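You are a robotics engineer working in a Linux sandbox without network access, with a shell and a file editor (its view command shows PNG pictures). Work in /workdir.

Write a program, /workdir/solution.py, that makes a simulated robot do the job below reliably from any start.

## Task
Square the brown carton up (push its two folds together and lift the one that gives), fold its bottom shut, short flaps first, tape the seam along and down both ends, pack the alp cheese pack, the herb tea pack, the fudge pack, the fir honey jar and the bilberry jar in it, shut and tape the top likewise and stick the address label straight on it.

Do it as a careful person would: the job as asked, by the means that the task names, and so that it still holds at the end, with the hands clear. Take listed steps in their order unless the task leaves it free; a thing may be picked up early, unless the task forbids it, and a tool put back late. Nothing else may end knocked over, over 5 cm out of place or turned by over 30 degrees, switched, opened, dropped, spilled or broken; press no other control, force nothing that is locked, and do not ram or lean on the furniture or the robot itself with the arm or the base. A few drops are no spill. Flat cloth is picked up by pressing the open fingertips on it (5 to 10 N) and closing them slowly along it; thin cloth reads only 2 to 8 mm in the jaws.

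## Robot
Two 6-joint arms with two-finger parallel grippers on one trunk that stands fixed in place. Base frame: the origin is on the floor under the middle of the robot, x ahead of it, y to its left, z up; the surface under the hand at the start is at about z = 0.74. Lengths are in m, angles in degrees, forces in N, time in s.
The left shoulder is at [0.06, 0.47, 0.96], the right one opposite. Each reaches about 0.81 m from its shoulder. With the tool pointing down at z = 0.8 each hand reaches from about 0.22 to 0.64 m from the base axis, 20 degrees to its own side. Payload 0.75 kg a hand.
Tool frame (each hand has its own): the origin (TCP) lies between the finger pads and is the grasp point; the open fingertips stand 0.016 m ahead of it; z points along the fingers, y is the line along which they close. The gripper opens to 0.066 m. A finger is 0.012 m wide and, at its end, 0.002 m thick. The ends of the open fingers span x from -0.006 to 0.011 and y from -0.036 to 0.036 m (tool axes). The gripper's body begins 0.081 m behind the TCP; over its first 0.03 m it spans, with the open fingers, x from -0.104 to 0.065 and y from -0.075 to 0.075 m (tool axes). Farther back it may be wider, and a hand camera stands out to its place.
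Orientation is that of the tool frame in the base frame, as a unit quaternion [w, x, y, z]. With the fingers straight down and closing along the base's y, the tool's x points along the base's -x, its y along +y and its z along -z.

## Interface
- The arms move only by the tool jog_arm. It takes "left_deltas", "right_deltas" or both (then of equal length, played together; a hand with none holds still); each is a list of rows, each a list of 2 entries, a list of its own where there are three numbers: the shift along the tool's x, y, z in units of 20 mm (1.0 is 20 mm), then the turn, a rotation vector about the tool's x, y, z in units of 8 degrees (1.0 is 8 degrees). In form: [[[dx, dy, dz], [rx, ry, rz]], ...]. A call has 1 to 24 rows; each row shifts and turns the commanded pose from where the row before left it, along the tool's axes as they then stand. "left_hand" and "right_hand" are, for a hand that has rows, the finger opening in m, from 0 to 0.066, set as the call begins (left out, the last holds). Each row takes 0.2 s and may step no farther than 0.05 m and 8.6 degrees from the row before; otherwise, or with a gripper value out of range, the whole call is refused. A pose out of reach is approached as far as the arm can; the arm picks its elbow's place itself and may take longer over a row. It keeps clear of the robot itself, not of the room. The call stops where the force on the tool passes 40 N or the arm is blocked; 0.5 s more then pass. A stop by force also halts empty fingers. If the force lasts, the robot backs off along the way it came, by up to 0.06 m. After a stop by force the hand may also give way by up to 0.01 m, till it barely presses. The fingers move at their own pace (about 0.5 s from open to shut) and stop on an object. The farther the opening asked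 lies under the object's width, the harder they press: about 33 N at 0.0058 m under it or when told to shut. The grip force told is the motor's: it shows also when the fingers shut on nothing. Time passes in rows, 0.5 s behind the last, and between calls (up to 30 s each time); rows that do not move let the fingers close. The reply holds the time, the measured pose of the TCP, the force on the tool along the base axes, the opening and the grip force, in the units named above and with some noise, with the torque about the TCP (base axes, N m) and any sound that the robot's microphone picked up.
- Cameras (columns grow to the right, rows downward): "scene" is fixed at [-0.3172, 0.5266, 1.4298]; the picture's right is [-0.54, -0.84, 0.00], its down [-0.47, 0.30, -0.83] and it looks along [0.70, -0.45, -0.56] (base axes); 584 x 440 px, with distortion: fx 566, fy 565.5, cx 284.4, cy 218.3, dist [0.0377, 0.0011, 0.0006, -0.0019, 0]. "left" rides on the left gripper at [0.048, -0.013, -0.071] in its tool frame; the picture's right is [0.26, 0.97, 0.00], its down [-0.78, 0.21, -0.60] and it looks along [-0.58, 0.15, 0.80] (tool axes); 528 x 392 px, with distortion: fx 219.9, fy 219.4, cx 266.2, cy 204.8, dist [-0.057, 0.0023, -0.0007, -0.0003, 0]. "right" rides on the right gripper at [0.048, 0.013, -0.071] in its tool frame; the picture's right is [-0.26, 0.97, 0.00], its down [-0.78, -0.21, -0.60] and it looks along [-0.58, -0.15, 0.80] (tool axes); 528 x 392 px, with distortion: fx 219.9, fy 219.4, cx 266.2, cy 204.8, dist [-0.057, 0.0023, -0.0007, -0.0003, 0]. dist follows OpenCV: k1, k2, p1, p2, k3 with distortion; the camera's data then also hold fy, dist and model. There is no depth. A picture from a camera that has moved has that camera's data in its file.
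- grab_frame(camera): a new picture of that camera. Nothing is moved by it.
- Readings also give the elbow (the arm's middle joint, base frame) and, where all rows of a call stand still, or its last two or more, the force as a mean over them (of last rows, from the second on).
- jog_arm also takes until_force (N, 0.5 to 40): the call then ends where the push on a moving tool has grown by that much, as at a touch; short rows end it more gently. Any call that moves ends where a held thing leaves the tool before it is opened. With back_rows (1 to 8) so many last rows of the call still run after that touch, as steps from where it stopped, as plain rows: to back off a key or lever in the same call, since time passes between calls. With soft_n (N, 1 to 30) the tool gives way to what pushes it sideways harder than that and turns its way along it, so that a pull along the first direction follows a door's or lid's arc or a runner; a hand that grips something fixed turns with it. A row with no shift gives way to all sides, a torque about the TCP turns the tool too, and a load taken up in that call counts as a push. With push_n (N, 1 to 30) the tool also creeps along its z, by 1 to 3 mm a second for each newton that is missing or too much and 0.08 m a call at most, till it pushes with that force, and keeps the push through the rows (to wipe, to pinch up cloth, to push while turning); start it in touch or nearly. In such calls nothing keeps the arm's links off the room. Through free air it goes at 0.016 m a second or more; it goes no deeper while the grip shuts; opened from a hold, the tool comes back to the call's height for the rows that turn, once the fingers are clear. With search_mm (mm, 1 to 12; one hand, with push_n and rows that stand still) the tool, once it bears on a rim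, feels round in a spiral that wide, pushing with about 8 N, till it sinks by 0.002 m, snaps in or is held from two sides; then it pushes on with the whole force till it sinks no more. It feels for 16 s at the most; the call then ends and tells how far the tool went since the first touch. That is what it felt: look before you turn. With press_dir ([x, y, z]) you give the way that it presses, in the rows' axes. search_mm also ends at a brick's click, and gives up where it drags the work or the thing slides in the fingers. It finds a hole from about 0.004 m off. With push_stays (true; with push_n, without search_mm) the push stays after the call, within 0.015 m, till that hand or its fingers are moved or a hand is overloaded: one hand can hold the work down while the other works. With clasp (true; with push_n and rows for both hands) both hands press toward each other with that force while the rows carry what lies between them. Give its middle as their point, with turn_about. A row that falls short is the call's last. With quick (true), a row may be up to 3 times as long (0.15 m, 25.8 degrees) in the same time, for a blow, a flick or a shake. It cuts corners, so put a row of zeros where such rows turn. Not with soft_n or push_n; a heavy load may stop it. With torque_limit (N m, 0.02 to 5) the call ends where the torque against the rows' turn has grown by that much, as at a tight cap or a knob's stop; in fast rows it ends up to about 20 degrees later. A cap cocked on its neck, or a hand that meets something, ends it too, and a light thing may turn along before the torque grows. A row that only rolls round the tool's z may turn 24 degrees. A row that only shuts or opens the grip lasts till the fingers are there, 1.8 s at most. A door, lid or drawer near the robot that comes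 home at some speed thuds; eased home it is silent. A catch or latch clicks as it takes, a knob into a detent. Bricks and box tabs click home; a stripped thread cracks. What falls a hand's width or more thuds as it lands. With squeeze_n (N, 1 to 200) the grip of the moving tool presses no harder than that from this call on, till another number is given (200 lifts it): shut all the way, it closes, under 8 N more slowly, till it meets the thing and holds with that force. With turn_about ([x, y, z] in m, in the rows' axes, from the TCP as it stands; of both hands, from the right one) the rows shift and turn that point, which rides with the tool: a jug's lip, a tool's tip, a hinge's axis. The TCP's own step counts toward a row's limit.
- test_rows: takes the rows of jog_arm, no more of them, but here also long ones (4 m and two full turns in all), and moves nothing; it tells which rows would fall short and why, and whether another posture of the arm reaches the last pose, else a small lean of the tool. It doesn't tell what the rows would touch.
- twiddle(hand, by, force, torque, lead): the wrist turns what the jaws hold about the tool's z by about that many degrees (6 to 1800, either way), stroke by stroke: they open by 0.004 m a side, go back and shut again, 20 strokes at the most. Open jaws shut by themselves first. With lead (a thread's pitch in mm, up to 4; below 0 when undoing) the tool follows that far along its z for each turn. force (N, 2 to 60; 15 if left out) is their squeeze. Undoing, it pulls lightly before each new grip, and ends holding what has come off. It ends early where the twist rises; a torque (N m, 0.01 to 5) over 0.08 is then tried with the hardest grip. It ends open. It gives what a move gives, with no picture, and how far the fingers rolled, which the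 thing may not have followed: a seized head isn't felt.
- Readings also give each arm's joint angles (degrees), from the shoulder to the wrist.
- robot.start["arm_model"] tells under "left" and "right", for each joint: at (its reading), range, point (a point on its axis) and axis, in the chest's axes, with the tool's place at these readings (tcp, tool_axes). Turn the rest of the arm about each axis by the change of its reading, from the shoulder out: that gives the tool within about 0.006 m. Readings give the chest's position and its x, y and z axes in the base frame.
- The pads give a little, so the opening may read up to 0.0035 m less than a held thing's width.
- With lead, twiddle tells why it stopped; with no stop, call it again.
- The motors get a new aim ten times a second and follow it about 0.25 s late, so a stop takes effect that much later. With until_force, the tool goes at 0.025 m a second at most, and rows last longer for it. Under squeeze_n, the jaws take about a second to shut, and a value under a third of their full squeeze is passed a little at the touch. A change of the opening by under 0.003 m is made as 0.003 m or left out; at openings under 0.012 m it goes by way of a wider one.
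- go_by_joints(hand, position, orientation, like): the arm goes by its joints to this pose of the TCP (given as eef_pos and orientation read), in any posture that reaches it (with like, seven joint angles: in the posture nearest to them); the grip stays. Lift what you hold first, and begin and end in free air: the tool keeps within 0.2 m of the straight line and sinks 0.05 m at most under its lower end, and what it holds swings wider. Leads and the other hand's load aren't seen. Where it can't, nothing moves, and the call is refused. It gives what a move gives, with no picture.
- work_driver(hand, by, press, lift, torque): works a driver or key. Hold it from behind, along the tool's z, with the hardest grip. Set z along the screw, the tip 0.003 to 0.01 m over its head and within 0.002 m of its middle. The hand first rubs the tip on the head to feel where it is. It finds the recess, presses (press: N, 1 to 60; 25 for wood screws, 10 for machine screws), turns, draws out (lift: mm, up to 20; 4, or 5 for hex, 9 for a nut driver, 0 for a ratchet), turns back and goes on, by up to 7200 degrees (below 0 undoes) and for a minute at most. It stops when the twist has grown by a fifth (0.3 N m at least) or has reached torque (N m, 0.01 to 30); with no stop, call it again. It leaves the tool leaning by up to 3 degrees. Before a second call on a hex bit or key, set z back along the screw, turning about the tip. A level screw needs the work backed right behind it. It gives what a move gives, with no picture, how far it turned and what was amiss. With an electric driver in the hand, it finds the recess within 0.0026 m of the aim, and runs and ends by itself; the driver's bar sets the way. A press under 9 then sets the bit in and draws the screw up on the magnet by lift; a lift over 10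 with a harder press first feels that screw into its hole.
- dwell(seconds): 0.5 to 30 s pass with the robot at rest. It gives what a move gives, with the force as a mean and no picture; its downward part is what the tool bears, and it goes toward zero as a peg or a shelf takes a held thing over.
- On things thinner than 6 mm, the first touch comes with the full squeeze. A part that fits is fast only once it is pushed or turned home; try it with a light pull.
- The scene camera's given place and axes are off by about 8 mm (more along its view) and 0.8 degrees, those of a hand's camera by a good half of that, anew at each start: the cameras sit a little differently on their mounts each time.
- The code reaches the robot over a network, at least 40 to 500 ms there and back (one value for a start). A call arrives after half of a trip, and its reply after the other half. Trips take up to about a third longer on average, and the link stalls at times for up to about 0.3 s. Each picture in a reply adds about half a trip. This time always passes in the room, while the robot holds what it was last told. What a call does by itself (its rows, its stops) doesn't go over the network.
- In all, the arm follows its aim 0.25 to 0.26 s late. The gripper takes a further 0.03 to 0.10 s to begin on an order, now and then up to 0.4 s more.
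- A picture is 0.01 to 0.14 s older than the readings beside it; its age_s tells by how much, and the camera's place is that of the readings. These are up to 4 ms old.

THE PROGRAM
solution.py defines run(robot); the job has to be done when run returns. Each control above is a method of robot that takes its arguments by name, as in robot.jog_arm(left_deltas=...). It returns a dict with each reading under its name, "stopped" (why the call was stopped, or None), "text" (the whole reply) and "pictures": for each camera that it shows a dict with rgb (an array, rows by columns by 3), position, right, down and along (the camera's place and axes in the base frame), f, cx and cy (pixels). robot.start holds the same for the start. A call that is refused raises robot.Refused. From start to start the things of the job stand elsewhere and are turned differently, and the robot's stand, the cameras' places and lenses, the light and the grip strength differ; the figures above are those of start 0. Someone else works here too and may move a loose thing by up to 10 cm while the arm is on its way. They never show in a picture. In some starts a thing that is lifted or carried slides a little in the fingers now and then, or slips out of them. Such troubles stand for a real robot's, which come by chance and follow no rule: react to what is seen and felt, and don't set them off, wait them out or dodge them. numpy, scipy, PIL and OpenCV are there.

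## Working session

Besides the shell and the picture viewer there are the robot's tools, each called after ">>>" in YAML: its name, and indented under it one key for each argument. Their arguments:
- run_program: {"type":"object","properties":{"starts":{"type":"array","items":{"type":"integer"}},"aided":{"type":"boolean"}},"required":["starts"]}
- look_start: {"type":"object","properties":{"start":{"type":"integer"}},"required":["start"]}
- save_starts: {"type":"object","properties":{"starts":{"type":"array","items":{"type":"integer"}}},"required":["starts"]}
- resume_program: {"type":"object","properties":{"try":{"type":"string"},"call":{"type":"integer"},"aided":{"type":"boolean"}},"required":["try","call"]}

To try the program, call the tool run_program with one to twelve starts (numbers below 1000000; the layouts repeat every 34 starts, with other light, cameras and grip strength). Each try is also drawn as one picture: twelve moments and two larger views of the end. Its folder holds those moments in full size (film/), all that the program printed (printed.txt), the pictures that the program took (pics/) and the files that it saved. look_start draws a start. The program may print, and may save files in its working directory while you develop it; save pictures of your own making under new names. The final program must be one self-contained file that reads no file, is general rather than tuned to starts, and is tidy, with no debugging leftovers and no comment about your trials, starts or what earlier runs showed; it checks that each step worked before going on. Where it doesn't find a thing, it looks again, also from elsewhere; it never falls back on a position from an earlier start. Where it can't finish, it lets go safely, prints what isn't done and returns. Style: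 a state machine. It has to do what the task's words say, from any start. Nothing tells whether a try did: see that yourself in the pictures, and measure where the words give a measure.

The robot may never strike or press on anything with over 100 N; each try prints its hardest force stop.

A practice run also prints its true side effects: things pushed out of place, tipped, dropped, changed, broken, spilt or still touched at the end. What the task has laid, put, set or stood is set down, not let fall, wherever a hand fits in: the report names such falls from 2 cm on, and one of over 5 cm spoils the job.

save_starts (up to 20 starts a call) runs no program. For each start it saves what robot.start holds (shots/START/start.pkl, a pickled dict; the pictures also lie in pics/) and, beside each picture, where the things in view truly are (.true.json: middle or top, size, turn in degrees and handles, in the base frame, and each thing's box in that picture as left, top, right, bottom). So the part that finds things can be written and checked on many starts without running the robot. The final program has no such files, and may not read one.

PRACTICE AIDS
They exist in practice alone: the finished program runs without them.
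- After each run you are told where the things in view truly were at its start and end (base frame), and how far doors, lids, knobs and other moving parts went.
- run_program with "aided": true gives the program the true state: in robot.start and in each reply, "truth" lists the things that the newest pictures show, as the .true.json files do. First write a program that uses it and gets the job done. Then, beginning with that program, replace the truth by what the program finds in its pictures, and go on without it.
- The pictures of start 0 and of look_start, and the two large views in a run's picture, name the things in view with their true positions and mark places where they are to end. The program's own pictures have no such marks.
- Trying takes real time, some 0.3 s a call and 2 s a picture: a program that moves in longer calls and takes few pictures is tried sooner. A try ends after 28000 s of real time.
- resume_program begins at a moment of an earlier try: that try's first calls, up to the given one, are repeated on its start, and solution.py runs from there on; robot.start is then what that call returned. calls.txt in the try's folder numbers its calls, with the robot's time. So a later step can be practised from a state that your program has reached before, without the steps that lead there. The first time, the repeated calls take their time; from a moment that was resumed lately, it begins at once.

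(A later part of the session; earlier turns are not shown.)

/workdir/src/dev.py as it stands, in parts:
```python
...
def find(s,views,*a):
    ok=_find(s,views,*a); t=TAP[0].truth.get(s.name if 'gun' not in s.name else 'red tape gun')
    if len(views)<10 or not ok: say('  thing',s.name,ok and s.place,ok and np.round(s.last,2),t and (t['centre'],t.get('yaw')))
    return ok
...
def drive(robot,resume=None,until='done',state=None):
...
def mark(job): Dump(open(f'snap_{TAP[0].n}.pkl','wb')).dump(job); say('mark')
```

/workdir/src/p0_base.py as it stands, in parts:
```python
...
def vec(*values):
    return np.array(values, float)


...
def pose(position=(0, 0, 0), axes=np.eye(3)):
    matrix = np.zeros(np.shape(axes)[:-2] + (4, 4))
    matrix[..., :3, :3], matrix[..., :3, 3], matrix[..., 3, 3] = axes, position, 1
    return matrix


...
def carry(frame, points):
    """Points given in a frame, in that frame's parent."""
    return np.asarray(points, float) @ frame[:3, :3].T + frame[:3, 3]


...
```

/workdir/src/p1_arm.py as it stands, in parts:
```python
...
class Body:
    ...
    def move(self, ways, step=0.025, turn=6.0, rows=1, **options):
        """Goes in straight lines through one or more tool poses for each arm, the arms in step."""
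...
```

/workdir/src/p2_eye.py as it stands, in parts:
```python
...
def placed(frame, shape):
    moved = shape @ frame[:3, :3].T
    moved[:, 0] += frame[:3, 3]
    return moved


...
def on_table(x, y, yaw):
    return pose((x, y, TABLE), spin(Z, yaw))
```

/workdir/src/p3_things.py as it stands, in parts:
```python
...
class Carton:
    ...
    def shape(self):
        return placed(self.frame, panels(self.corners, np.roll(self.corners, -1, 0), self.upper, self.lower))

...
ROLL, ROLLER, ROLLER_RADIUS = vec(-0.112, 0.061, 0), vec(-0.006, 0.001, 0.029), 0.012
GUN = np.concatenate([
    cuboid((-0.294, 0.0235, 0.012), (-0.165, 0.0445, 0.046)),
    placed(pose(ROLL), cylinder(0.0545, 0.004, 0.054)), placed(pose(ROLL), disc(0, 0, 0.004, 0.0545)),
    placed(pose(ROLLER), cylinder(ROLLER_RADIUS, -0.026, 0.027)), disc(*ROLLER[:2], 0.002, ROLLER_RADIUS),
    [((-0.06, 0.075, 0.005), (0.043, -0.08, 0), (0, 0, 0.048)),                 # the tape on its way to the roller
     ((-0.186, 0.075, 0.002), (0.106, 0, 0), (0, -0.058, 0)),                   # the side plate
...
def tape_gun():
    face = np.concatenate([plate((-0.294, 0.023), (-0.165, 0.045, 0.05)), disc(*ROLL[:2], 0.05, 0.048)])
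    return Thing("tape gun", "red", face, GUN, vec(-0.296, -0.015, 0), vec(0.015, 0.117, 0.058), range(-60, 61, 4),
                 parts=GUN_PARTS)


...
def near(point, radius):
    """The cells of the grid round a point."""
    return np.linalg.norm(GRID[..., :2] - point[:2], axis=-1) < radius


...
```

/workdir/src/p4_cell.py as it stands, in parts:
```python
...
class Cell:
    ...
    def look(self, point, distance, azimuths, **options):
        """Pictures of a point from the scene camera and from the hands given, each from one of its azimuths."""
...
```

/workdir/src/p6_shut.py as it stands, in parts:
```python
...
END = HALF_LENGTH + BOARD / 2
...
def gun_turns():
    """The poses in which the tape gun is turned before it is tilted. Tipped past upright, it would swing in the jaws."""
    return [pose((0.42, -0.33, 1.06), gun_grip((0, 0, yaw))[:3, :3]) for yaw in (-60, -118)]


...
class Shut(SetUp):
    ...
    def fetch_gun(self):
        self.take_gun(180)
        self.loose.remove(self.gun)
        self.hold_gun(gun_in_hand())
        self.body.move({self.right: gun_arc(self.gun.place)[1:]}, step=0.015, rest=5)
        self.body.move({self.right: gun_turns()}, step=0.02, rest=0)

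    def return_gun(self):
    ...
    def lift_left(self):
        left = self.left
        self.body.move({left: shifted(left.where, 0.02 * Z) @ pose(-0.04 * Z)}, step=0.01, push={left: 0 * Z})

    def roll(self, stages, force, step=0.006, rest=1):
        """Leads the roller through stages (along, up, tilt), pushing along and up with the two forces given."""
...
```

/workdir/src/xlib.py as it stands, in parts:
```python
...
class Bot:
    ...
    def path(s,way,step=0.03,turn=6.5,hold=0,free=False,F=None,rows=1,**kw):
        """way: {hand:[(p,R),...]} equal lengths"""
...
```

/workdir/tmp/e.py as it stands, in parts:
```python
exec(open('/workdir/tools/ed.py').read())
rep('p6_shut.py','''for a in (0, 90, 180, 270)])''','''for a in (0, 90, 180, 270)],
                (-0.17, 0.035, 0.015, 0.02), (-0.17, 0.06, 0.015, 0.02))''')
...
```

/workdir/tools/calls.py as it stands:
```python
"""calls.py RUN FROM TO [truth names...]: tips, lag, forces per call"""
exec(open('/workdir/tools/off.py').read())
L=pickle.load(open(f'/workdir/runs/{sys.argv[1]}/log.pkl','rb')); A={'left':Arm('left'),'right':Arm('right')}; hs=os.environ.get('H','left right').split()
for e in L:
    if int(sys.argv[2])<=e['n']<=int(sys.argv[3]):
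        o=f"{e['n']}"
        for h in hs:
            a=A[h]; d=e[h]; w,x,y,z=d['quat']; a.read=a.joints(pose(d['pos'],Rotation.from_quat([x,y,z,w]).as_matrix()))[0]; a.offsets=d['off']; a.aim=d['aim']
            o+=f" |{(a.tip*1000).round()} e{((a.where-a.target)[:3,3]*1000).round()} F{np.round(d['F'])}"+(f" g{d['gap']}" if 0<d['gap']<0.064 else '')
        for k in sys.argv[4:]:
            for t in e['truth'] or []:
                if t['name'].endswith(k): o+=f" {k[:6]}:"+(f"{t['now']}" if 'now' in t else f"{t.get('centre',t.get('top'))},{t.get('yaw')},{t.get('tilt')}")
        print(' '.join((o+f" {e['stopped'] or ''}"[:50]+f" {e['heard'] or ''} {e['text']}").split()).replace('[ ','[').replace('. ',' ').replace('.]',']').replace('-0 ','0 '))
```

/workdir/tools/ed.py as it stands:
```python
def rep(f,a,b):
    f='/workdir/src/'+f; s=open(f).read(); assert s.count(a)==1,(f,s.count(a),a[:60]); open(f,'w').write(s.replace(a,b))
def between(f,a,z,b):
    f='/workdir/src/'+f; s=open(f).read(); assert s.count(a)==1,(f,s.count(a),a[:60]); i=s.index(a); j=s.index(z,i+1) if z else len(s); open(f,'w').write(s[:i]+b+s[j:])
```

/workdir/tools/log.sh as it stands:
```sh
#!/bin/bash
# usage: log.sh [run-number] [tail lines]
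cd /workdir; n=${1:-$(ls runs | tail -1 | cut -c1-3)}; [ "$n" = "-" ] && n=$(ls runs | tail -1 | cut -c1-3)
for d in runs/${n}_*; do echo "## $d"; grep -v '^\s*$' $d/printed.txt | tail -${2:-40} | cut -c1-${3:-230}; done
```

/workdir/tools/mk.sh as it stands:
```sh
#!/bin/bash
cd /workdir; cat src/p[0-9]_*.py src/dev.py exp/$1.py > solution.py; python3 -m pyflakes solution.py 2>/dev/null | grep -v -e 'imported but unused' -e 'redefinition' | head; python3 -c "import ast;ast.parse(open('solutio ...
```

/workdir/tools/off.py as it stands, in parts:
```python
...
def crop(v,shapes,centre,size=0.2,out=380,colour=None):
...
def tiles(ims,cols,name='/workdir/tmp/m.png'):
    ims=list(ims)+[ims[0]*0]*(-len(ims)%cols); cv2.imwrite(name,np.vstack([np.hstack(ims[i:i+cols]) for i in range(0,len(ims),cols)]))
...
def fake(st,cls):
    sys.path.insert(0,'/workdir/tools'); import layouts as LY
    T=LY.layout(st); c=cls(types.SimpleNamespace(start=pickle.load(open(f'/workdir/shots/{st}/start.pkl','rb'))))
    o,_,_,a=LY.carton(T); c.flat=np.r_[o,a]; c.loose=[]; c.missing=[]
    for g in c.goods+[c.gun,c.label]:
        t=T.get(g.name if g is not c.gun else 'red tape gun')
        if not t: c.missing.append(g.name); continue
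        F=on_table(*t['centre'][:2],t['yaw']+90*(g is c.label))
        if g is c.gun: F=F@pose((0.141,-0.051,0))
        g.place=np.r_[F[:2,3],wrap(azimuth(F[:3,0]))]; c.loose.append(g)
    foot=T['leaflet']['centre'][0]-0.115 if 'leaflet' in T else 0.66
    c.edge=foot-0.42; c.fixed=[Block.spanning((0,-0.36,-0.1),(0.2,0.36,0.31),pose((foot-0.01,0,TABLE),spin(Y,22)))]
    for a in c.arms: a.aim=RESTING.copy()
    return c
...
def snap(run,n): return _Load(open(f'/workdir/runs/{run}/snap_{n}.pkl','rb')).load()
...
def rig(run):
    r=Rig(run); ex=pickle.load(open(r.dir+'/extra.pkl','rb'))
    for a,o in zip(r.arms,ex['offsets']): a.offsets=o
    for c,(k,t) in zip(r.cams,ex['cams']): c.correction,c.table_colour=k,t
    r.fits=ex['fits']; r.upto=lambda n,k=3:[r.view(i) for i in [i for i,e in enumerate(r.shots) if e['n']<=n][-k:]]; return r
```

View /workdir/runs/061_start4/film.png

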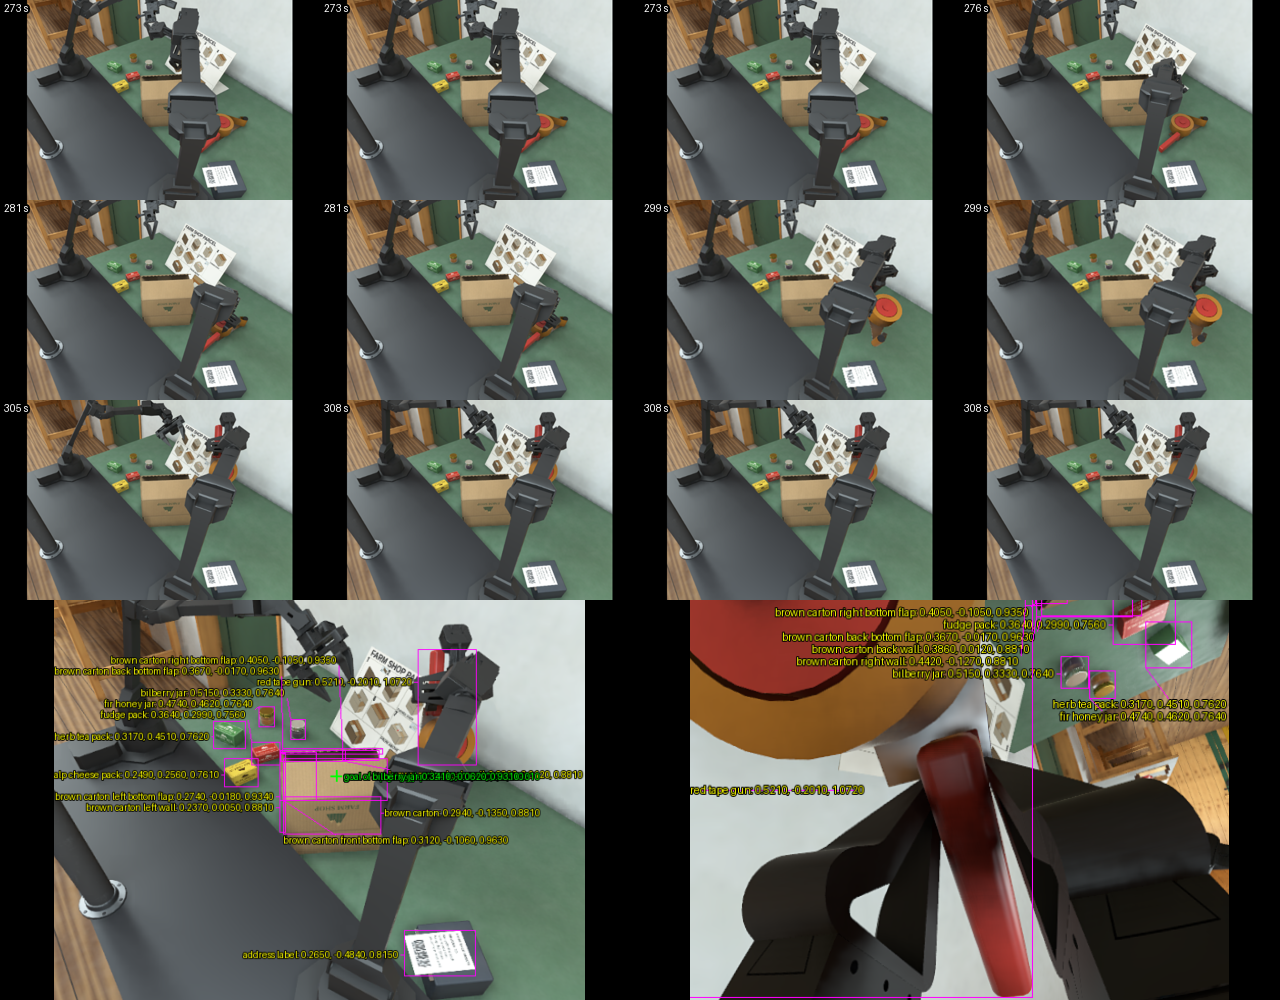

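```bash
cd /workdir; cat > tmp/t2.py <<'EOF'
import sys; sys.path.insert(0,'/workdir/tools')
from off import *
r=rig('061_start4'); V=r.upto(167,2); j=snap('061_start4',164); g=j.gun; print(g.place, g.shape.shape, GUN.shape)
ims=[]
t=V[0].truth['red tape gun']; print(t)
F=on_table(*t['centre'][:2],t['yaw'])@pose((0.141,-0.051,0)); print(F[:3,3])
ims.append(crop(V[0],[placed(on_table(0.622,-0.362,2.868),GUN)],vec(*t['centre']),0.19,600))
ims.append(crop(V[0],[placed(F,GUN)],vec(*t['centre']),0.19,600))
tiles(ims,2)
G=tape_gun(); G.place=g.place; print(G.find(V[:1],near(g.place,0.02)),G.place,G.last)
EOF
python3 tmp/t2.py; grep "thing tape\|confirm tape" runs/058_start4/printed.txt; python3 tools/calls.py 058_start4 172 180 | cut -c1-220
```

```text
[ 0.621 -0.364  2.922] (74, 3, 3) (74, 3, 3)
{'name': 'red tape gun', 'centre': [0.465, -0.32, 0.769], 'size': [0.307, 0.125, 0.058], 'yaw': 3.0, 'tilt': 0, 'foot_top_z': [0.74, 0.798], 'handles': [[0.373, -0.342, 0.769]]}
[ 0.608 -0.364  0.74 ]
True [ 0.622 -0.362  2.868] (np.float64(0.7819066047668457), np.float64(0.7994428969359332))
[167 276s] thing tape gun [0.621 -0.363 2.89 ] [0.79 0.8 ] ([0.465, -0.32, 0.769], 3.0)
[171 281s] confirm tape gun [-0 0] 0.62 556
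172 |[350 53 1134] e[2 3 4] F[3 -3 1] |[427 -341 841] e[3 -2 2] F[-4 -2 -0] g0.0549
173 |[350 53 1134] e[2 3 4] F[3 -2 0] |[424 -339 839] e[0 -1 -0] F[2 0 1] g0.0549
174 |[350 53 1135] e[2 3 4] F[2 -1 0] |[426 -337 752] e[2 1 3] F[2 0 1] g0.0549
175 |[349 54 1135] e[2 4 5] F[2 -3 1] |[426 -337 752] e[2 1 3] F[2 0 8] g0.022
176 |[349 54 1136] e[2 4 6] F[2 -2 1] |[475 -335 991] e[1 0 -8] F[1 2 -7] g0.0217
177 |[349 54 1136] e[2 4 6] F[2 -2 1] |[475 -335 992] e[1 0 -7] F[1 0 -7] g0.0217
178 |[349 54 1137] e[2 4 7] F[2 -2 1] |[528 -161 1095] e[2 -1 -10] F[0 1 -6] g0.0217
179 |[481 34 1073] e[-2 -2 -2] F[-2 1 1] |[528 -161 1099] e[2 0 -7] F[1 2 -5] g0.0217
```

View /workdir/tmp/m.png

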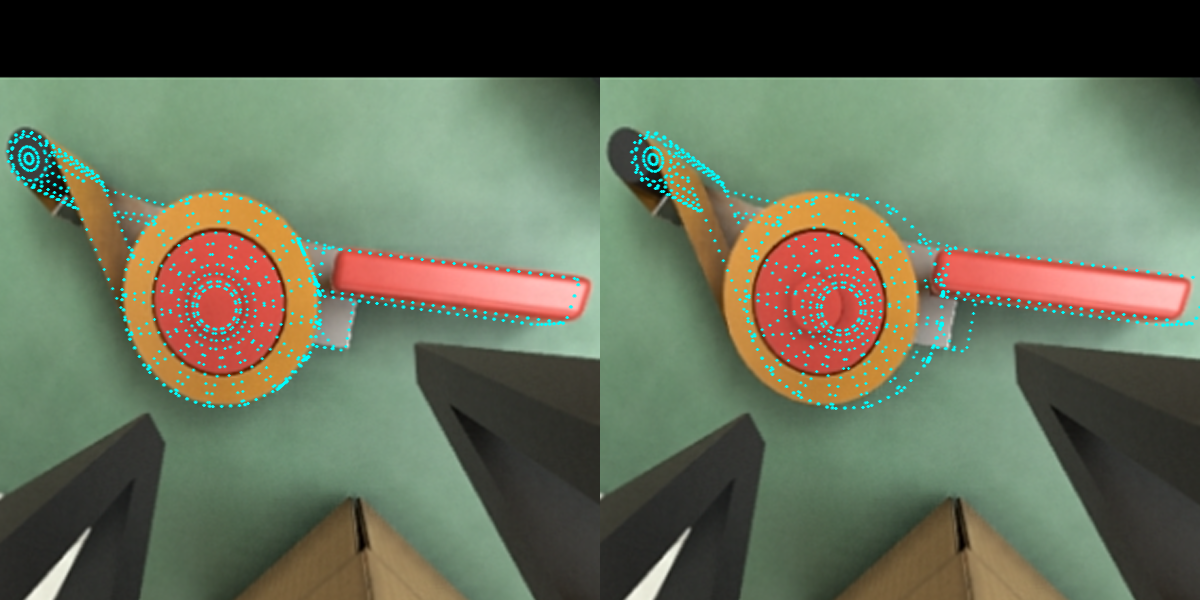

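```bash
cd /workdir; cat > tmp/e1.py <<'EOF'
import sys; sys.path.insert(0,'tools')
from ed import *
rep('p6_shut.py','''step=0.015, rest=5)
        self.body.move({self.right: gun_turns()}, step=0.02, rest=0)
''','''step=0.015, rest=5, squeeze_n=14)
        self.body.move({self.right: gun_turns()}, step=0.02, rest=0, squeeze_n=200)
''')
EOF
python3 tmp/e1.py; bash tools/mk.sh r
```

```text
(no output)
```

>>> resume_program:
  try: "058_start4"
  call: 164
  aided: true

```text
start 4: the program ran to its end; ended at 385 s after 75 calls; force stops 0; side effects: w carton back bottom is still touched; w tape gun is still touched; picture: runs/062_start4/film.png
truly, at the start (base frame, m): brown carton middle [0.271, 0.074, 0.742], turned -78.0 degrees; alp cheese pack middle [0.249, 0.256, 0.761], turned 179.0 degrees; brown carton inside top [0.222, 0.064, 0.828], turned -78.0 degrees; herb tea pack middle [0.317, 0.451, 0.762], turned -71.0 degrees; fudge pack middle [0.364, 0.299, 0.756], turned -11.0 degrees; fir honey jar middle [0.474, 0.462, 0.764], turned -168.0 degrees; bilberry jar middle [0.515, 0.333, 0.764], turned -174.0 degrees; address label middle [0.265, -0.484, 0.815], turned -121.0 degrees; brown carton back top flap middle [0.402, -0.072, 0.752], turned to 0.0 degrees (shut 90.0, open 0.0); brown carton back wall middle [0.305, -0.092, 0.752], turned to 178.0 degrees (shut 90.0, open 0.0); brown carton front top flap middle [0.368, 0.095, 0.742], turned to 0.0 degrees (shut 90.0, open 0.0); brown carton left top flap middle [0.357, 0.128, 0.749], turned to 0.0 degrees (shut 90.0, open 0.0); brown carton left wall middle [0.264, 0.109, 0.749], turned to 2.0 degrees (shut 90.0, open 0.0); brown carton back bottom flap middle [0.209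, -0.112, 0.752], turned to 0.0 degrees (shut 90.0, open 0.0); brown carton left bottom flap middle [0.171, 0.089, 0.749], turned to 0.0 degrees (shut 90.0, open 0.0); leaflet middle [0.702, 0.076, 0.873], turned -95.0 degrees
truly, at the end (base frame, m): brown carton middle [0.291, -0.133, 0.881], turned -33.0 degrees; alp cheese pack middle [0.249, 0.256, 0.761], turned 179.0 degrees; brown carton inside top [0.338, -0.06, 0.931], turned -33.0 degrees; herb tea pack middle [0.317, 0.451, 0.762], turned -71.0 degrees; fudge pack middle [0.364, 0.299, 0.756], turned -11.0 degrees; fir honey jar middle [0.474, 0.462, 0.764], turned -168.0 degrees; bilberry jar middle [0.515, 0.333, 0.764], turned -174.0 degrees; address label middle [0.265, -0.484, 0.815], turned -121.0 degrees; brown carton back bottom flap middle [0.36, -0.022, 0.937], turned to 90.3 degrees (shut 90.0, open 0.0); brown carton back wall middle [0.384, 0.014, 0.881], turned to 89.5 degrees (shut 90.0, open 0.0); red tape gun middle [0.104, 0.08, 1.015], turned -32.0 degrees; brown carton left bottom flap middle [0.272, -0.017, 0.933], turned to 90.2 degrees (shut 90.0, open 0.0); brown carton right bottom flap middle [0.403, -0.102, 0.933], turned to 90.1 degrees (shut 90.0, open 0.0); brown carton front bottom flap middle [0.315, -0.097, 0.937], turned to 90.2 degrees (shut 90.0, open 0.0); brown carton left wall middle [0.235, 0.006, 0.881], turned to 90.5 degrees (shut 90.0, open 0.0); brown carton right wall middle [0.44, -0.125, 0.881], turned to 90.5 degrees (shut 90.0, open 0.0)
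truly, parts that move: brown carton back top flap turns from 90 (shut) to 0 (open) degrees: 0 at the start, 0 to 0.4 on the way, 0.4 at the end; brown carton back wall turns from 90 (shut) to 0 (open) degrees: 178 at the start, 89.2 to 178 on the way, 89.5 at the end; brown carton front top flap turns from 90 (shut) to 0 (open) degrees: 0 at the start, -0.1 to 1.7 on the way, 1.7 at the end; brown carton left top flap turns from 90 (shut) to 0 (open) degrees: 0 at the start, 0 to 0 on the way, 0 at the end; brown carton left wall turns from 90 (shut) to 0 (open) degrees: 2 at the start, 2 to 90.8 on the way, 90.5 at the end; brown carton back bottom flap turns from 90 (shut) to 0 (open) degrees: 0 at the start, 0 to 90.3 on the way, 90.3 at the end; brown carton left bottom flap turns from 90 (shut) to 0 (open) degrees: 0 at the start, 0 to 90.4 on the way, 90.2 at the end; brown carton front bottom flap turns from 90 (shut) to 0 (open) degrees: 53.3 at the start, 53.3 to 90.3 on the way, 90.2 at the end
```

```bash
cd /workdir; bash tools/log.sh - 40 200; cat tmp/ends.py
```

```text
## runs/062_start4
[164 273s] tape
[167 276s] thing tape gun [0.622 -0.362 2.868] [0.78 0.8 ] ([0.465, -0.32, 0.769], 3.0)
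[171 281s] confirm tape gun [-0 -0] 0.56 575
[185 308s] box [0.344 -0.057 0.882] az 148 sh 91 [90 54 90 56] sup 0.82 | true [0.34 -0.061 0.881] az 147 up -1.00 bB53 bW89 fB53 lB89 lW91 rB88 rW91
[185 308s] gun [50.836 -0.004 0.001 -0 -0 0 -0.319 -0.137 -0.133] 0.66 262 true [-180 -17 -13] own [-178 5 -22] axis [0 0.99 -0.11] box [340 -61 881] 147 up 1.000 [53, 53] F [1 3 -5] [-7 2 2]
[192 320s] [-0.148 -0.05 -3 ] true [-149 -0 -42] own [-148 -0 -48] axis [0.01 1 -0.03] box [341 -60 881] 148 up 1.000 [90, 90] F [0 -0 -2] [-6 4 24] []
[196 324s] [-0.136 -0.05 -3 ] true [-136 6 -51] own [-134 4 -57] axis [0.03 1 -0.01] box [341 -59 881] 148 up 1.000 [90, 90] F [-7 -6 -2] [-5 3 26] rip ['rip']
[198 327s] [-0.136 -0.002 0 ] true [-138 3 -6] own [-132 1 -11] axis [0.03 1 -0.01] box [341 -59 882] 148 up 1.000 [90, 90] F [-4 1 -7] [-3 2 25] rip ['rip']
[200 331s] [-0.124 0.012 6 ] true [-137 10 0] own [-131 8 -6] axis [-0 1 0.02] box [341 -59 882] 148 up 1.000 [90, 90] F [-5 -7 -1] [-4 1 25] []
[202 333s] [-0.085 0.012 8 ] true [-134 9 2] own [-116 8 -5] axis [-0.01 1 0.03] box [340 -59 882] 148 up 1.000 [90, 90] F [-9 -7 0] [-1 1 26] []
[204 336s] [-0.045 0.012 8 ] true [-51 -1 16] own [-49 -5 9] axis [0 1 -0] box [339 -59 881] 148 up 1.000 [90, 90] F [-1 -1 1] [1 -0 22] rip ['rip']
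[210 350s] [0.02 0.012 20 ] true [13 -3 17] own [15 -5 8] axis [0.01 1 -0.01] box [337 -60 881] 148 up 1.000 [90, 90] F [-2 5 1] [-1 -1 20] rip, rip, rip ['rip, rip, rip']
[212 354s] [0.07 0.012 32 ] true [63 -0 15] own [66 -4 7] axis [0.01 1 -0.02] box [337 -60 881] 147 up 1.000 [90, 90] F [-5 4 2] [-0 -1 20] rip, rip, rip ['rip, rip, rip']
[214 358s] [0.12 0.012 48 ] true [116 -1 16] own [120 -6 4] axis [0.02 1 -0.04] box [337 -60 881] 147 up 1.000 [90, 90] F [-7 5 -0] [0 -1 20] rip, rip ['rip, rip']
[217 364s] [0.138 0 66 ] true [140 6 -0] own [138 0 -8] axis [-0 1 -0.01] box [337 -60 881] 147 up 1.000 [90, 90] F [1 -2 -2] [0 -1 21] []
[219 366s] [0.136 -0.01 66 ] true [141 7 -15] own [136 2 -19] axis [-0.01 1 -0 ] box [337 -60 881] 148 up 1.000 [90, 90] F [11 -5 -4] [-2 -1 19] rip ['rip']
[221 368s] [0.136 -0.035 66 ] true [141 8 -39] own [133 1 -40] axis [-0.01 1 -0.01] box [337 -60 881] 147 up 1.000 [90, 90] F [7 -0 -2] [-2 -2 19] rip ['rip']
[223 370s] [0.136 -0.06 66 ] true [140 6 -61] own [133 -0 -62] axis [-0 1 -0.01] box [337 -60 881] 147 up 1.000 [90, 90] F [7 0 -1] [-1 -1 20] []
[223 370s] mark
[223 370s] end
[225 372s] [0.136 -0.06 58 ] true [140 8 -70] own [132 2 -71] axis [-0 1 0.01] box [337 -60 881] 147 up 1.000 [90, 90] F [12 -5 -5] [-0 -1 20] []
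[227 374s] [0.136 -0.06 50 ] true [138 7 -69] own [131 1 -72] axis [-0 1 0.02] box [337 -60 881] 148 up 1.000 [90, 90] F [12 -6 -3] [-1 -0 19] []
[229 376s] [0.136 -0.06 42 ] true [138 8 -67] own [129 2 -70] axis [-0.01 1 0.01] box [337 -60 881] 147 up 1.000 [90, 90] F [11 -7 -3] [-0 0 19] []
[231 379s] [0.136 -0.06 34 ] true [144 9 -61] own [137 0 -65] axis [-0.01 1 0.01] box [338 -60 881] 147 up 1.000 [90, 90] F [13 -6 -1] [-1 -0 18] []
[233 380s] [0.146 -0.06 40 ] true [152 3 -63] own [144 -4 -67] axis [0.01 1 -0.01] box [337 -60 881] 147 up 1.000 [90, 90] F [-5 5 -5] [-1 -1 18] []
[235 382s] [0.166 -0.06 45 ] true [174 4 -64] own [165 -4 -67] axis [0 1 -0.01] box [337 -60 881] 147 up 1.000 [90, 90] F [-6 5 -6] [-1 -0 18] []
[237 384s] [0.186 -0.06 45 ] true [194 6 -66] own [185 -2 -68] axis [0 1 -0.01] box [337 -60 881] 147 up 1.000 [90, 90] F [-7 6 -6] [1 0 20] []
[239 385s] [0.206 -0.05 45 ] true [213 6 -57] own [205 -0 -60] axis [0 1 -0.02] box [337 -60 881] 148 up 1.000 [90, 90] F [-8 7 -6] [0 0 20] []
EXC Trouble("the right arm can't follow its way") [('roll', 1736), ('move', 410)]
calls 239 real 180s cpu 2s
exec(open('/workdir/tools/off.py').read())
run=sys.argv[1]; r=rig(run); j=snap(run,max(int(f.split('_')[-1][:-4]) for f in glob.glob(r.dir+'/snap_*'))); c=j.carton
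V=r.upto(9999,4)
tiles([crop(V[0],[],carry(c.frame,(0.12,0,0)),0.16,400),crop(V[2],[],carry(c.frame,(-0.12,0,0)),0.16,400),crop(V[3],[],c.frame[:3,3],0.2,400)],3)
```

```bash
cd /workdir; cat > tmp/t2.py <<'EOF'
import sys; sys.path.insert(0,'/workdir/tools')
from off import *
r=rig(sys.argv[1]); j=snap(sys.argv[1],int(sys.argv[2])); c=j.carton
V=r.upto(9999,12)
tiles([crop(v,[],carry(c.frame,(0.14,0,0.04)),0.13,330) for v in V],4)
EOF
python3 tmp/t2.py 062_start4 223; ls runs/062_start4/film
```

```text
00_273s.png
01_281s.png
02_305s.png
03_324s.png
04_331s.png
05_350s.png
06_358s.png
07_368s.png
08_372s.png
09_379s.png
10_382s.png
11_385s.png
```

View /workdir/tmp/m.png

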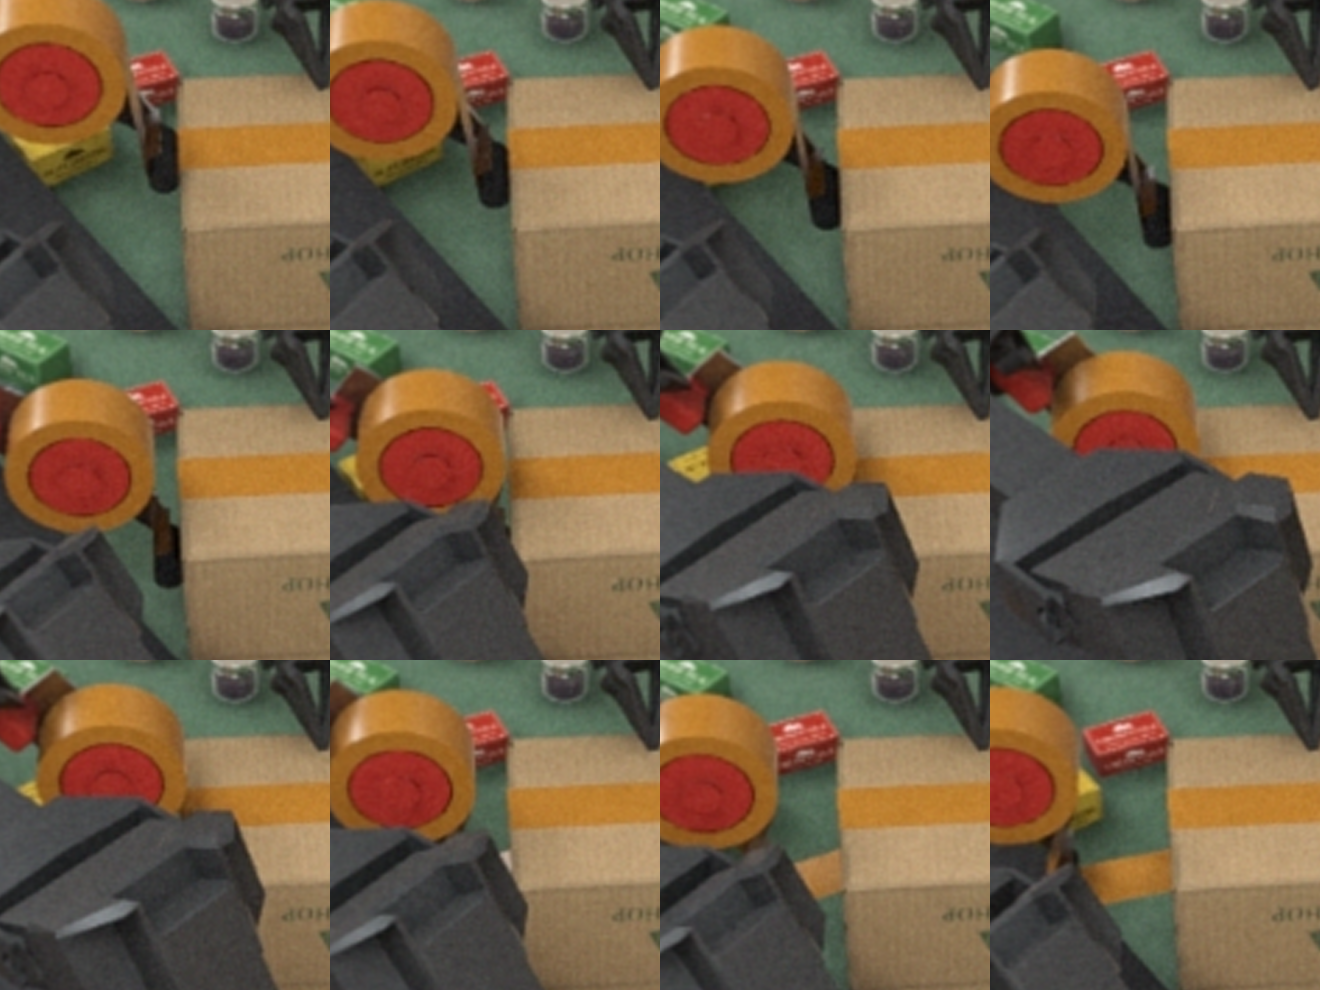

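```bash
cd /workdir; grep -l "snap" runs/*/printed.txt runs/*/calls.txt 2>/dev/null; for f in $(grep -l "snap" runs/*/printed.txt); do echo "## $f"; grep -B4 "snap" $f | cut -c1-200 | tail -8; done; ls exp
```

```text
runs/030_start1/printed.txt
runs/031_start1/printed.txt
runs/032_start1/printed.txt
runs/033_start1/printed.txt
runs/058_start4/printed.txt
## runs/030_start1/printed.txt
-0.06 n 176 s,lat,z [0.08  0.002 0.008] g 72.0 rel [ 0.146 -0.007  0.146] F [ 2. -2.  8.] box [ 0.355 -0.08   0.881] [-0.  0. -1.] 90.3 90.2 
-0.075 n 177 s,lat,z [ 0.073 -0.003  0.006] g 75.0 rel [ 0.15  -0.018  0.142] F [ 1. -3.  9.] box [ 0.355 -0.08   0.881] [-0.  0. -1.] 90.3 90.3  heard:rip
0.145 n 180 s,lat,z [0.092 0.001 0.006] g 73.0 rel [ 0.15  -0.023  0.14 ] F [-5.  3.  7.] box [ 0.354 -0.08   0.881] [-0.  0. -1.] 90.3 90.3 
0.16 n 181 s,lat,z [0.105 0.003 0.007] g 73.0 rel [ 0.149 -0.025  0.141] F [-5.  4.  8.] box [ 0.354 -0.08   0.881] [-0.  0. -1.] 90.3 90.3 
0.175 n 182 s,lat,z [ 0.194 -0.028 -0.092] g 45.0 rel [0.159 0.056 0.123] F [-2.  3. -4.] box [ 0.354 -0.08   0.881] [-0.  0. -1.] 90.3 90.3  heard:snap
## runs/031_start1/printed.txt
(0.136, -0.075) n 180 s,lat,z [ 0.133  0.    -0.083] g 51.0 rel [0.136 0.038 0.149] F [ 4.  0. -1.] box [ 0.354 -0.08   0.881] [-0.  0. -1.] 90.3 90.2 
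0.14 n 181 s,lat,z [ 0.139  0.006 -0.083] g 50.0 rel [0.135 0.037 0.149] F [-4.  4. -5.] box [ 0.354 -0.08   0.881] [-0.  0. -1.] 90.3 90.2 
0.16 n 182 s,lat,z [ 0.162  0.008 -0.083] g 49.0 rel [0.135 0.038 0.149] F [-4.  4. -5.] box [ 0.354 -0.08   0.881] [-0.  0. -1.] 90.3 90.2 
up n 183 s,lat,z [0.167 0.007 0.025] g 48.0 rel [0.136 0.037 0.15 ] F [-1.  1. -8.] box [ 0.354 -0.08   0.881] [-0.  0. -1.] 90.3 90.2 
up n 184 s,lat,z [-0.039  0.006  0.074] g 17.0 rel [0.137 0.039 0.148] F [  2.   6. -10.] box [ 0.354 -0.08   0.881] [-0.  0. -1.] 90.3 90.2  heard:snap
## runs/032_start1/printed.txt
up n 188 s,lat,z [0.025 0.003 0.035] g -2.0 rel [0.135 0.053 0.148] F [ 2.  6. -8.] box [ 0.355 -0.079  0.881] [-0.  0. -1.] 90.3 90.2  heard:snap, rip, snap
('down', 0) n 189 s,lat,z [0.004 0.006 0.009] g 3.0 rel [0.134 0.034 0.155] F [-2. -4. 10.] box [ 0.355 -0.079  0.881] [-0.  0. -1.] 90.3 90.2  heard:rip
('along', 0) n 190 s,lat,z [0.065 0.005 0.01 ] g 4.0 rel [0.134 0.033 0.156] F [-2. -4. 10.] box [ 0.355 -0.079  0.881] [-0.  0. -1.] 90.3 90.2  heard:rip, rip
up n 192 s,lat,z [0.002 0.008 0.032] g -17.0 rel [0.135 0.036 0.155] F [ 5.  6. -9.] box [ 0.355 -0.079  0.881] [-0.  0. -1.] 90.3 90.2 
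('down', -20) n 193 s,lat,z [0.007 0.003 0.009] g -18.0 rel [0.138 0.042 0.151] F [-5. -6.  8.] box [ 0.355 -0.079  0.881] [-0.  0. -1.] 90.3 90.2  heard:snap, rip
('along', -20) n 194 s,lat,z [ 0.076 -0.001  0.009] g -18.0 rel [0.139 0.043 0.15 ] F [-4. -5.  7.] box [ 0.355 -0.079  0.881] [-0.  0. -1.] 90.3 90.2  heard:rip, rip
up n 196 s,lat,z [0.002 0.005 0.03 ] g -31.0 rel [0.137 0.036 0.155] F [ 7.  6. -9.] box [ 0.355 -0.079  0.881] [-0.  0. -1.] 90.3 90.2 
('down', -35) n 197 s,lat,z [0.008 0.004 0.008] g -34.0 rel [0.139 0.045 0.151] F [-7. -7.  6.] box [ 0.355 -0.079  0.881] [-0.  0. -1.] 90.3 90.2  heard:snap, rip
## runs/033_start1/printed.txt
start n 200 s,lat,z [0.077 0.001 0.008] g -34.0 rel [0.138 0.047 0.151] F [-5. -5.  5.] box [ 0.355 -0.08   0.881] [-0.  0. -1.] 90.3 90.2  heard:rip, rip
side n 202 s,lat,z [-0.053 -0.052  0.033] g 13.0 rel [0.135 0.035 0.155] F [-2. -5. -1.] box [ 0.355 -0.08   0.881] [-0.  0. -1.] 90.3 90.2  heard:snap
## runs/058_start4/printed.txt
[221 366s] (0.14550000000000002, -0.06, 52) true [157 6 -69] own [142 -2 -62] axis [0 1 -0.01] box [339 -60 881] 147 up 1.000 [90, 90] F [-5 4 -4] [-0 -1 24]
[223 367s] (0.1605, -0.055, 52) true [172 4 -64] own [157 -3 -57] axis [-0 1 -0.02] box [339 -60 881] 147 up 1.000 [90, 90] F [-6 6 -4] [-1 -0 23]
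[225 369s] (0.1605, -0.01, 52) true [174 7 -27] own [161 -2 -21] axis [-0 1 -0] box [339 -60 881] 147 up 1.000 [90, 90] F [-0 0 -7] [-0 -1 22]
[227 371s] (0.1605, 0.05, 50) true [177 6 32] own [164 -1 38] axis [-0 1 -0.01] box [339 -60 881] 147 up 1.000 [90, 90] F [5 -3 -2] [-1 -0 23]
[229 375s] (0, 0.09, 20) true [13 3 88] own [4 1 86] axis [-0.01 1 -0.01] box [339 -60 881] 147 up 1.000 [90, 90] F [1 -0 -7] [-1 -1 23] snap
d1.py
e1.py
e10.py
e11.py
e11b.py
e12.py
e13.py
e14.py
e15.py
e16.py
e17.py
e18.py
e19.py
e2.py
e20.py
e21.py
e22.py
e23.py
e24.py
e25.py
e3.py
e4.py
e5.py
e6.py
e7.py
e8.py
e9.py
e9b.py
e9c.py
e9d.py
j.py
q1.py
r.py
s1.py
tapelib.py
```

```bash
cd /workdir; cat > exp/r.py <<'EOF'
def main(robot):
    j=drive(robot,('062_start4',223),until='tape'); c=j.carton; wall=END+ROLLER_RADIUS
    for a,z,g in (0.015,-0.06,60),(0.03,-0.04,50),(0.04,-0.01,40),(0.045,0.01,35),(0.045,0.03,30),(0.045,0.05,25),(0.045,0.07,20),(0,0.09,20): j.roll([(wall+a,z,g)],(0,0),0.008)
    j.lift_left(); j.return_gun()
    j.look(carry(c.frame,(0.12,0,0.02)),0.25,{j.left:(100,120,140)},elevations=(20,30,40))
    j.look(carry(c.frame,(-0.12,0,0.02)),0.25,{j.right:(-100,-80,-60)},elevations=(20,30,40)); mark(j)
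EOF
bash tools/mk.sh r
```

```text
(no output)
```

>>> resume_program:
  try: "062_start4"
  call: 223
  aided: true

```text
start 4: the program ran to its end; ended at 374 s after 1 calls; force stops 0; side effects: w carton back bottom is still touched; w tape gun is still touched; picture: runs/063_start4/film.png
truly, at the start (base frame, m): brown carton middle [0.271, 0.074, 0.742], turned -78.0 degrees; alp cheese pack middle [0.249, 0.256, 0.761], turned 179.0 degrees; brown carton inside top [0.222, 0.064, 0.828], turned -78.0 degrees; herb tea pack middle [0.317, 0.451, 0.762], turned -71.0 degrees; fudge pack middle [0.364, 0.299, 0.756], turned -11.0 degrees; fir honey jar middle [0.474, 0.462, 0.764], turned -168.0 degrees; bilberry jar middle [0.515, 0.333, 0.764], turned -174.0 degrees; address label middle [0.265, -0.484, 0.815], turned -121.0 degrees; brown carton back top flap middle [0.402, -0.072, 0.752], turned to 0.0 degrees (shut 90.0, open 0.0); brown carton back wall middle [0.305, -0.092, 0.752], turned to 178.0 degrees (shut 90.0, open 0.0); brown carton front top flap middle [0.368, 0.095, 0.742], turned to 0.0 degrees (shut 90.0, open 0.0); brown carton left top flap middle [0.357, 0.128, 0.749], turned to 0.0 degrees (shut 90.0, open 0.0); brown carton left wall middle [0.264, 0.109, 0.749], turned to 2.0 degrees (shut 90.0, open 0.0); brown carton back bottom flap middle [0.209, -0.112, 0.752], turned to 0.0 degrees (shut 90.0, open 0.0); brown carton left bottom flap middle [0.171, 0.089, 0.749], turned to 0.0 degrees (shut 90.0, open 0.0); leaflet middle [0.702, 0.076, 0.873], turned -95.0 degrees
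truly, at the end (base frame, m): brown carton middle [0.291, -0.133, 0.882], turned -33.0 degrees; alp cheese pack middle [0.249, 0.256, 0.761], turned 179.0 degrees; brown carton inside top [0.338, -0.06, 0.931], turned -33.0 degrees; herb tea pack middle [0.317, 0.451, 0.762], turned -71.0 degrees; fudge pack middle [0.364, 0.299, 0.756], turned -11.0 degrees; fir honey jar middle [0.474, 0.462, 0.764], turned -168.0 degrees; bilberry jar middle [0.515, 0.333, 0.764], turned -174.0 degrees; address label middle [0.265, -0.484, 0.815], turned -121.0 degrees; brown carton back bottom flap middle [0.36, -0.022, 0.937], turned to 90.3 degrees (shut 90.0, open 0.0); brown carton back wall middle [0.384, 0.014, 0.881], turned to 89.5 degrees (shut 90.0, open 0.0); red tape gun middle [0.2, 0.202, 0.958], turned 0.0 degrees; brown carton left bottom flap middle [0.272, -0.016, 0.933], turned to 90.3 degrees (shut 90.0, open 0.0); brown carton right bottom flap middle [0.403, -0.103, 0.933], turned to 90.1 degrees (shut 90.0, open 0.0); brown carton front bottom flap middle [0.314, -0.097, 0.937], turned to 90.3 degrees (shut 90.0, open 0.0); brown carton left wall middle [0.235, 0.007, 0.882], turned to 90.5 degrees (shut 90.0, open 0.0); brown carton right wall middle [0.44, -0.126, 0.881], turned to 90.5 degrees (shut 90.0, open 0.0)
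truly, parts that move: brown carton back top flap turns from 90 (shut) to 0 (open) degrees: 0 at the start, 0 to 1.9 on the way, 0.1 at the end; brown carton back wall turns from 90 (shut) to 0 (open) degrees: 178 at the start, 89.2 to 178 on the way, 89.5 at the end; brown carton front top flap turns from 90 (shut) to 0 (open) degrees: 0 at the start, 0 to 1.5 on the way, 0.4 at the end; brown carton left top flap turns from 90 (shut) to 0 (open) degrees: 0 at the start, 0 to 0 on the way, 0 at the end; brown carton left wall turns from 90 (shut) to 0 (open) degrees: 2 at the start, 2 to 90.8 on the way, 90.5 at the end; brown carton back bottom flap turns from 90 (shut) to 0 (open) degrees: 0 at the start, 0 to 90.3 on the way, 90.3 at the end; brown carton left bottom flap turns from 90 (shut) to 0 (open) degrees: 0 at the start, 0 to 90.4 on the way, 90.3 at the end; brown carton front bottom flap turns from 90 (shut) to 0 (open) degrees: 53.3 at the start, 53.3 to 90.3 on the way, 90.3 at the end
```

```bash
cd /workdir; bash tools/log.sh - 40 200; python3 tmp/ends.py 063_start4
```

```text
## runs/063_start4
[223 370s] return_gun
EXC Trouble('the arm stopped: stopped in row 10 (right hand): the arm was blocked; the commanded pose is now the measured one') [('drive', 1857), ('step', 1785), ('return_gun', 1687), ('travel', 1071)
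calls 224 real 7s cpu 1sTraceback (most recent call last):
  File "/workdir/tmp/ends.py", line 4, in <module>
    tiles([crop(V[0],[],carry(c.frame,(0.12,0,0)),0.16,400),crop(V[2],[],carry(c.frame,(-0.12,0,0)),0.16,400),crop(V[3],[],c.frame[:3,3],0.2,400)],3)
                ~^^^
IndexError: list index out of range
```

View /workdir/tmp/m.png

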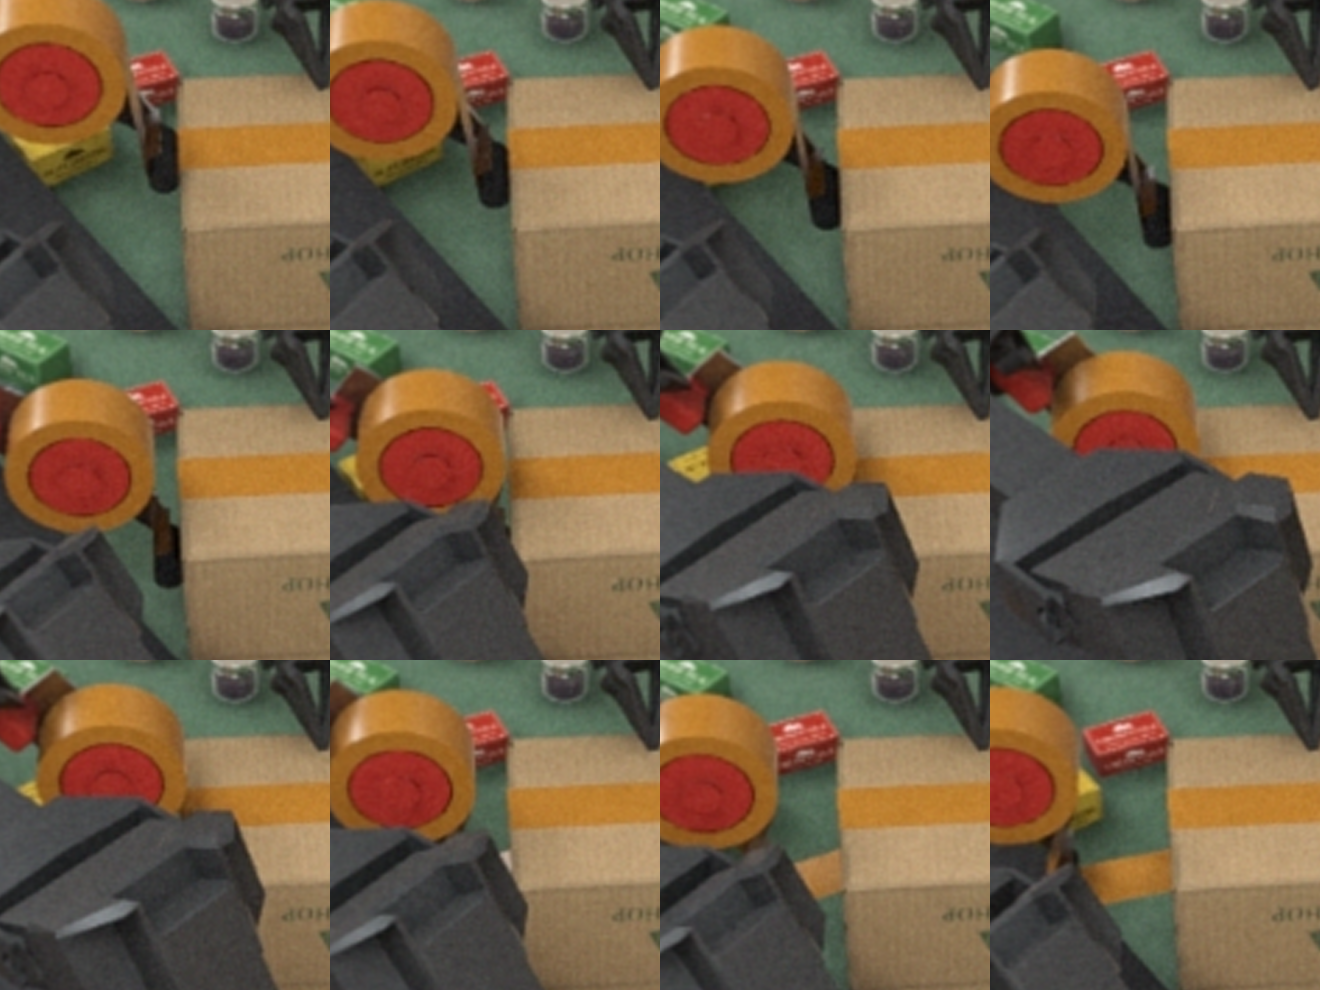

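```bash
cd /workdir; sed -i "s/until='tape')/until='tape',state='tape')/" exp/r.py; bash tools/mk.sh r
```

```text
(no output)
```

>>> resume_program:
  try: "062_start4"
  call: 223
  aided: true

```text
start 4: the program ran to its end; ended at 416 s after 29 calls; force stops 0; side effects: none; picture: runs/064_start4/film.png
truly, at the start (base frame, m): brown carton middle [0.271, 0.074, 0.742], turned -78.0 degrees; alp cheese pack middle [0.249, 0.256, 0.761], turned 179.0 degrees; brown carton inside top [0.222, 0.064, 0.828], turned -78.0 degrees; herb tea pack middle [0.317, 0.451, 0.762], turned -71.0 degrees; fudge pack middle [0.364, 0.299, 0.756], turned -11.0 degrees; fir honey jar middle [0.474, 0.462, 0.764], turned -168.0 degrees; bilberry jar middle [0.515, 0.333, 0.764], turned -174.0 degrees; address label middle [0.265, -0.484, 0.815], turned -121.0 degrees; brown carton back top flap middle [0.402, -0.072, 0.752], turned to 0.0 degrees (shut 90.0, open 0.0); brown carton back wall middle [0.305, -0.092, 0.752], turned to 178.0 degrees (shut 90.0, open 0.0); brown carton front top flap middle [0.368, 0.095, 0.742], turned to 0.0 degrees (shut 90.0, open 0.0); brown carton left top flap middle [0.357, 0.128, 0.749], turned to 0.0 degrees (shut 90.0, open 0.0); brown carton left wall middle [0.264, 0.109, 0.749], turned to 2.0 degrees (shut 90.0, open 0.0); brown carton back bottom flap middle [0.209, -0.112, 0.752], turned to 0.0 degrees (shut 90.0, open 0.0); brown carton left bottom flap middle [0.171, 0.089, 0.749], turned to 0.0 degrees (shut 90.0, open 0.0); leaflet middle [0.702, 0.076, 0.873], turned -95.0 degrees
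truly, at the end (base frame, m): brown carton middle [0.285, -0.017, 0.881], turned -54.0 degrees; alp cheese pack middle [0.249, 0.256, 0.761], turned 179.0 degrees; brown carton inside top [0.355, 0.034, 0.931], turned -54.0 degrees; herb tea pack middle [0.317, 0.451, 0.762], turned -71.0 degrees; fudge pack middle [0.364, 0.299, 0.756], turned -11.0 degrees; fir honey jar middle [0.474, 0.462, 0.764], turned -168.0 degrees; bilberry jar middle [0.515, 0.333, 0.764], turned -174.0 degrees; address label middle [0.265, -0.484, 0.815], turned -121.0 degrees; brown carton left bottom flap middle [0.309, 0.099, 0.933], turned to 90.0 degrees (shut 90.0, open 0.0); brown carton left wall middle [0.283, 0.134, 0.881], turned to 90.5 degrees (shut 90.0, open 0.0); brown carton front bottom flap middle [0.32, 0.009, 0.937], turned to 90.2 degrees (shut 90.0, open 0.0); brown carton back bottom flap middle [0.389, 0.061, 0.937], turned to 90.2 degrees (shut 90.0, open 0.0); brown carton right wall middle [0.426, -0.064, 0.881], turned to 90.5 degrees (shut 90.0, open 0.0); brown carton back wall middle [0.424, 0.087, 0.881], turned to 89.5 degrees (shut 90.0, open 0.0); brown carton right bottom flap middle [0.4, -0.029, 0.933], turned to 89.9 degrees (shut 90.0, open 0.0); brown carton left top flap middle [0.283, 0.134, 0.787], turned to -0.0 degrees (shut 90.0, open 0.0)
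truly, parts that move: brown carton back top flap turns from 90 (shut) to 0 (open) degrees: 0 at the start, 0 to 1.4 on the way, 1.4 at the end; brown carton back wall turns from 90 (shut) to 0 (open) degrees: 178 at the start, 89.5 to 178 on the way, 89.5 at the end; brown carton front top flap turns from 90 (shut) to 0 (open) degrees: 0 at the start, 0 to 1.3 on the way, 1.3 at the end; brown carton left top flap turns from 90 (shut) to 0 (open) degrees: 0 at the start, 0 to 0 on the way, -0 at the end; brown carton left wall turns from 90 (shut) to 0 (open) degrees: 2 at the start, 2 to 90.5 on the way, 90.5 at the end; brown carton back bottom flap turns from 90 (shut) to 0 (open) degrees: 0 at the start, 0 to 90.3 on the way, 90.2 at the end; brown carton left bottom flap turns from 90 (shut) to 0 (open) degrees: 0 at the start, 0 to 90.3 on the way, 90 at the end; brown carton right bottom flap turns from 90 (shut) to 0 (open) degrees: 90.2 at the start, 89.9 to 90.2 on the way, 89.9 at the end
```

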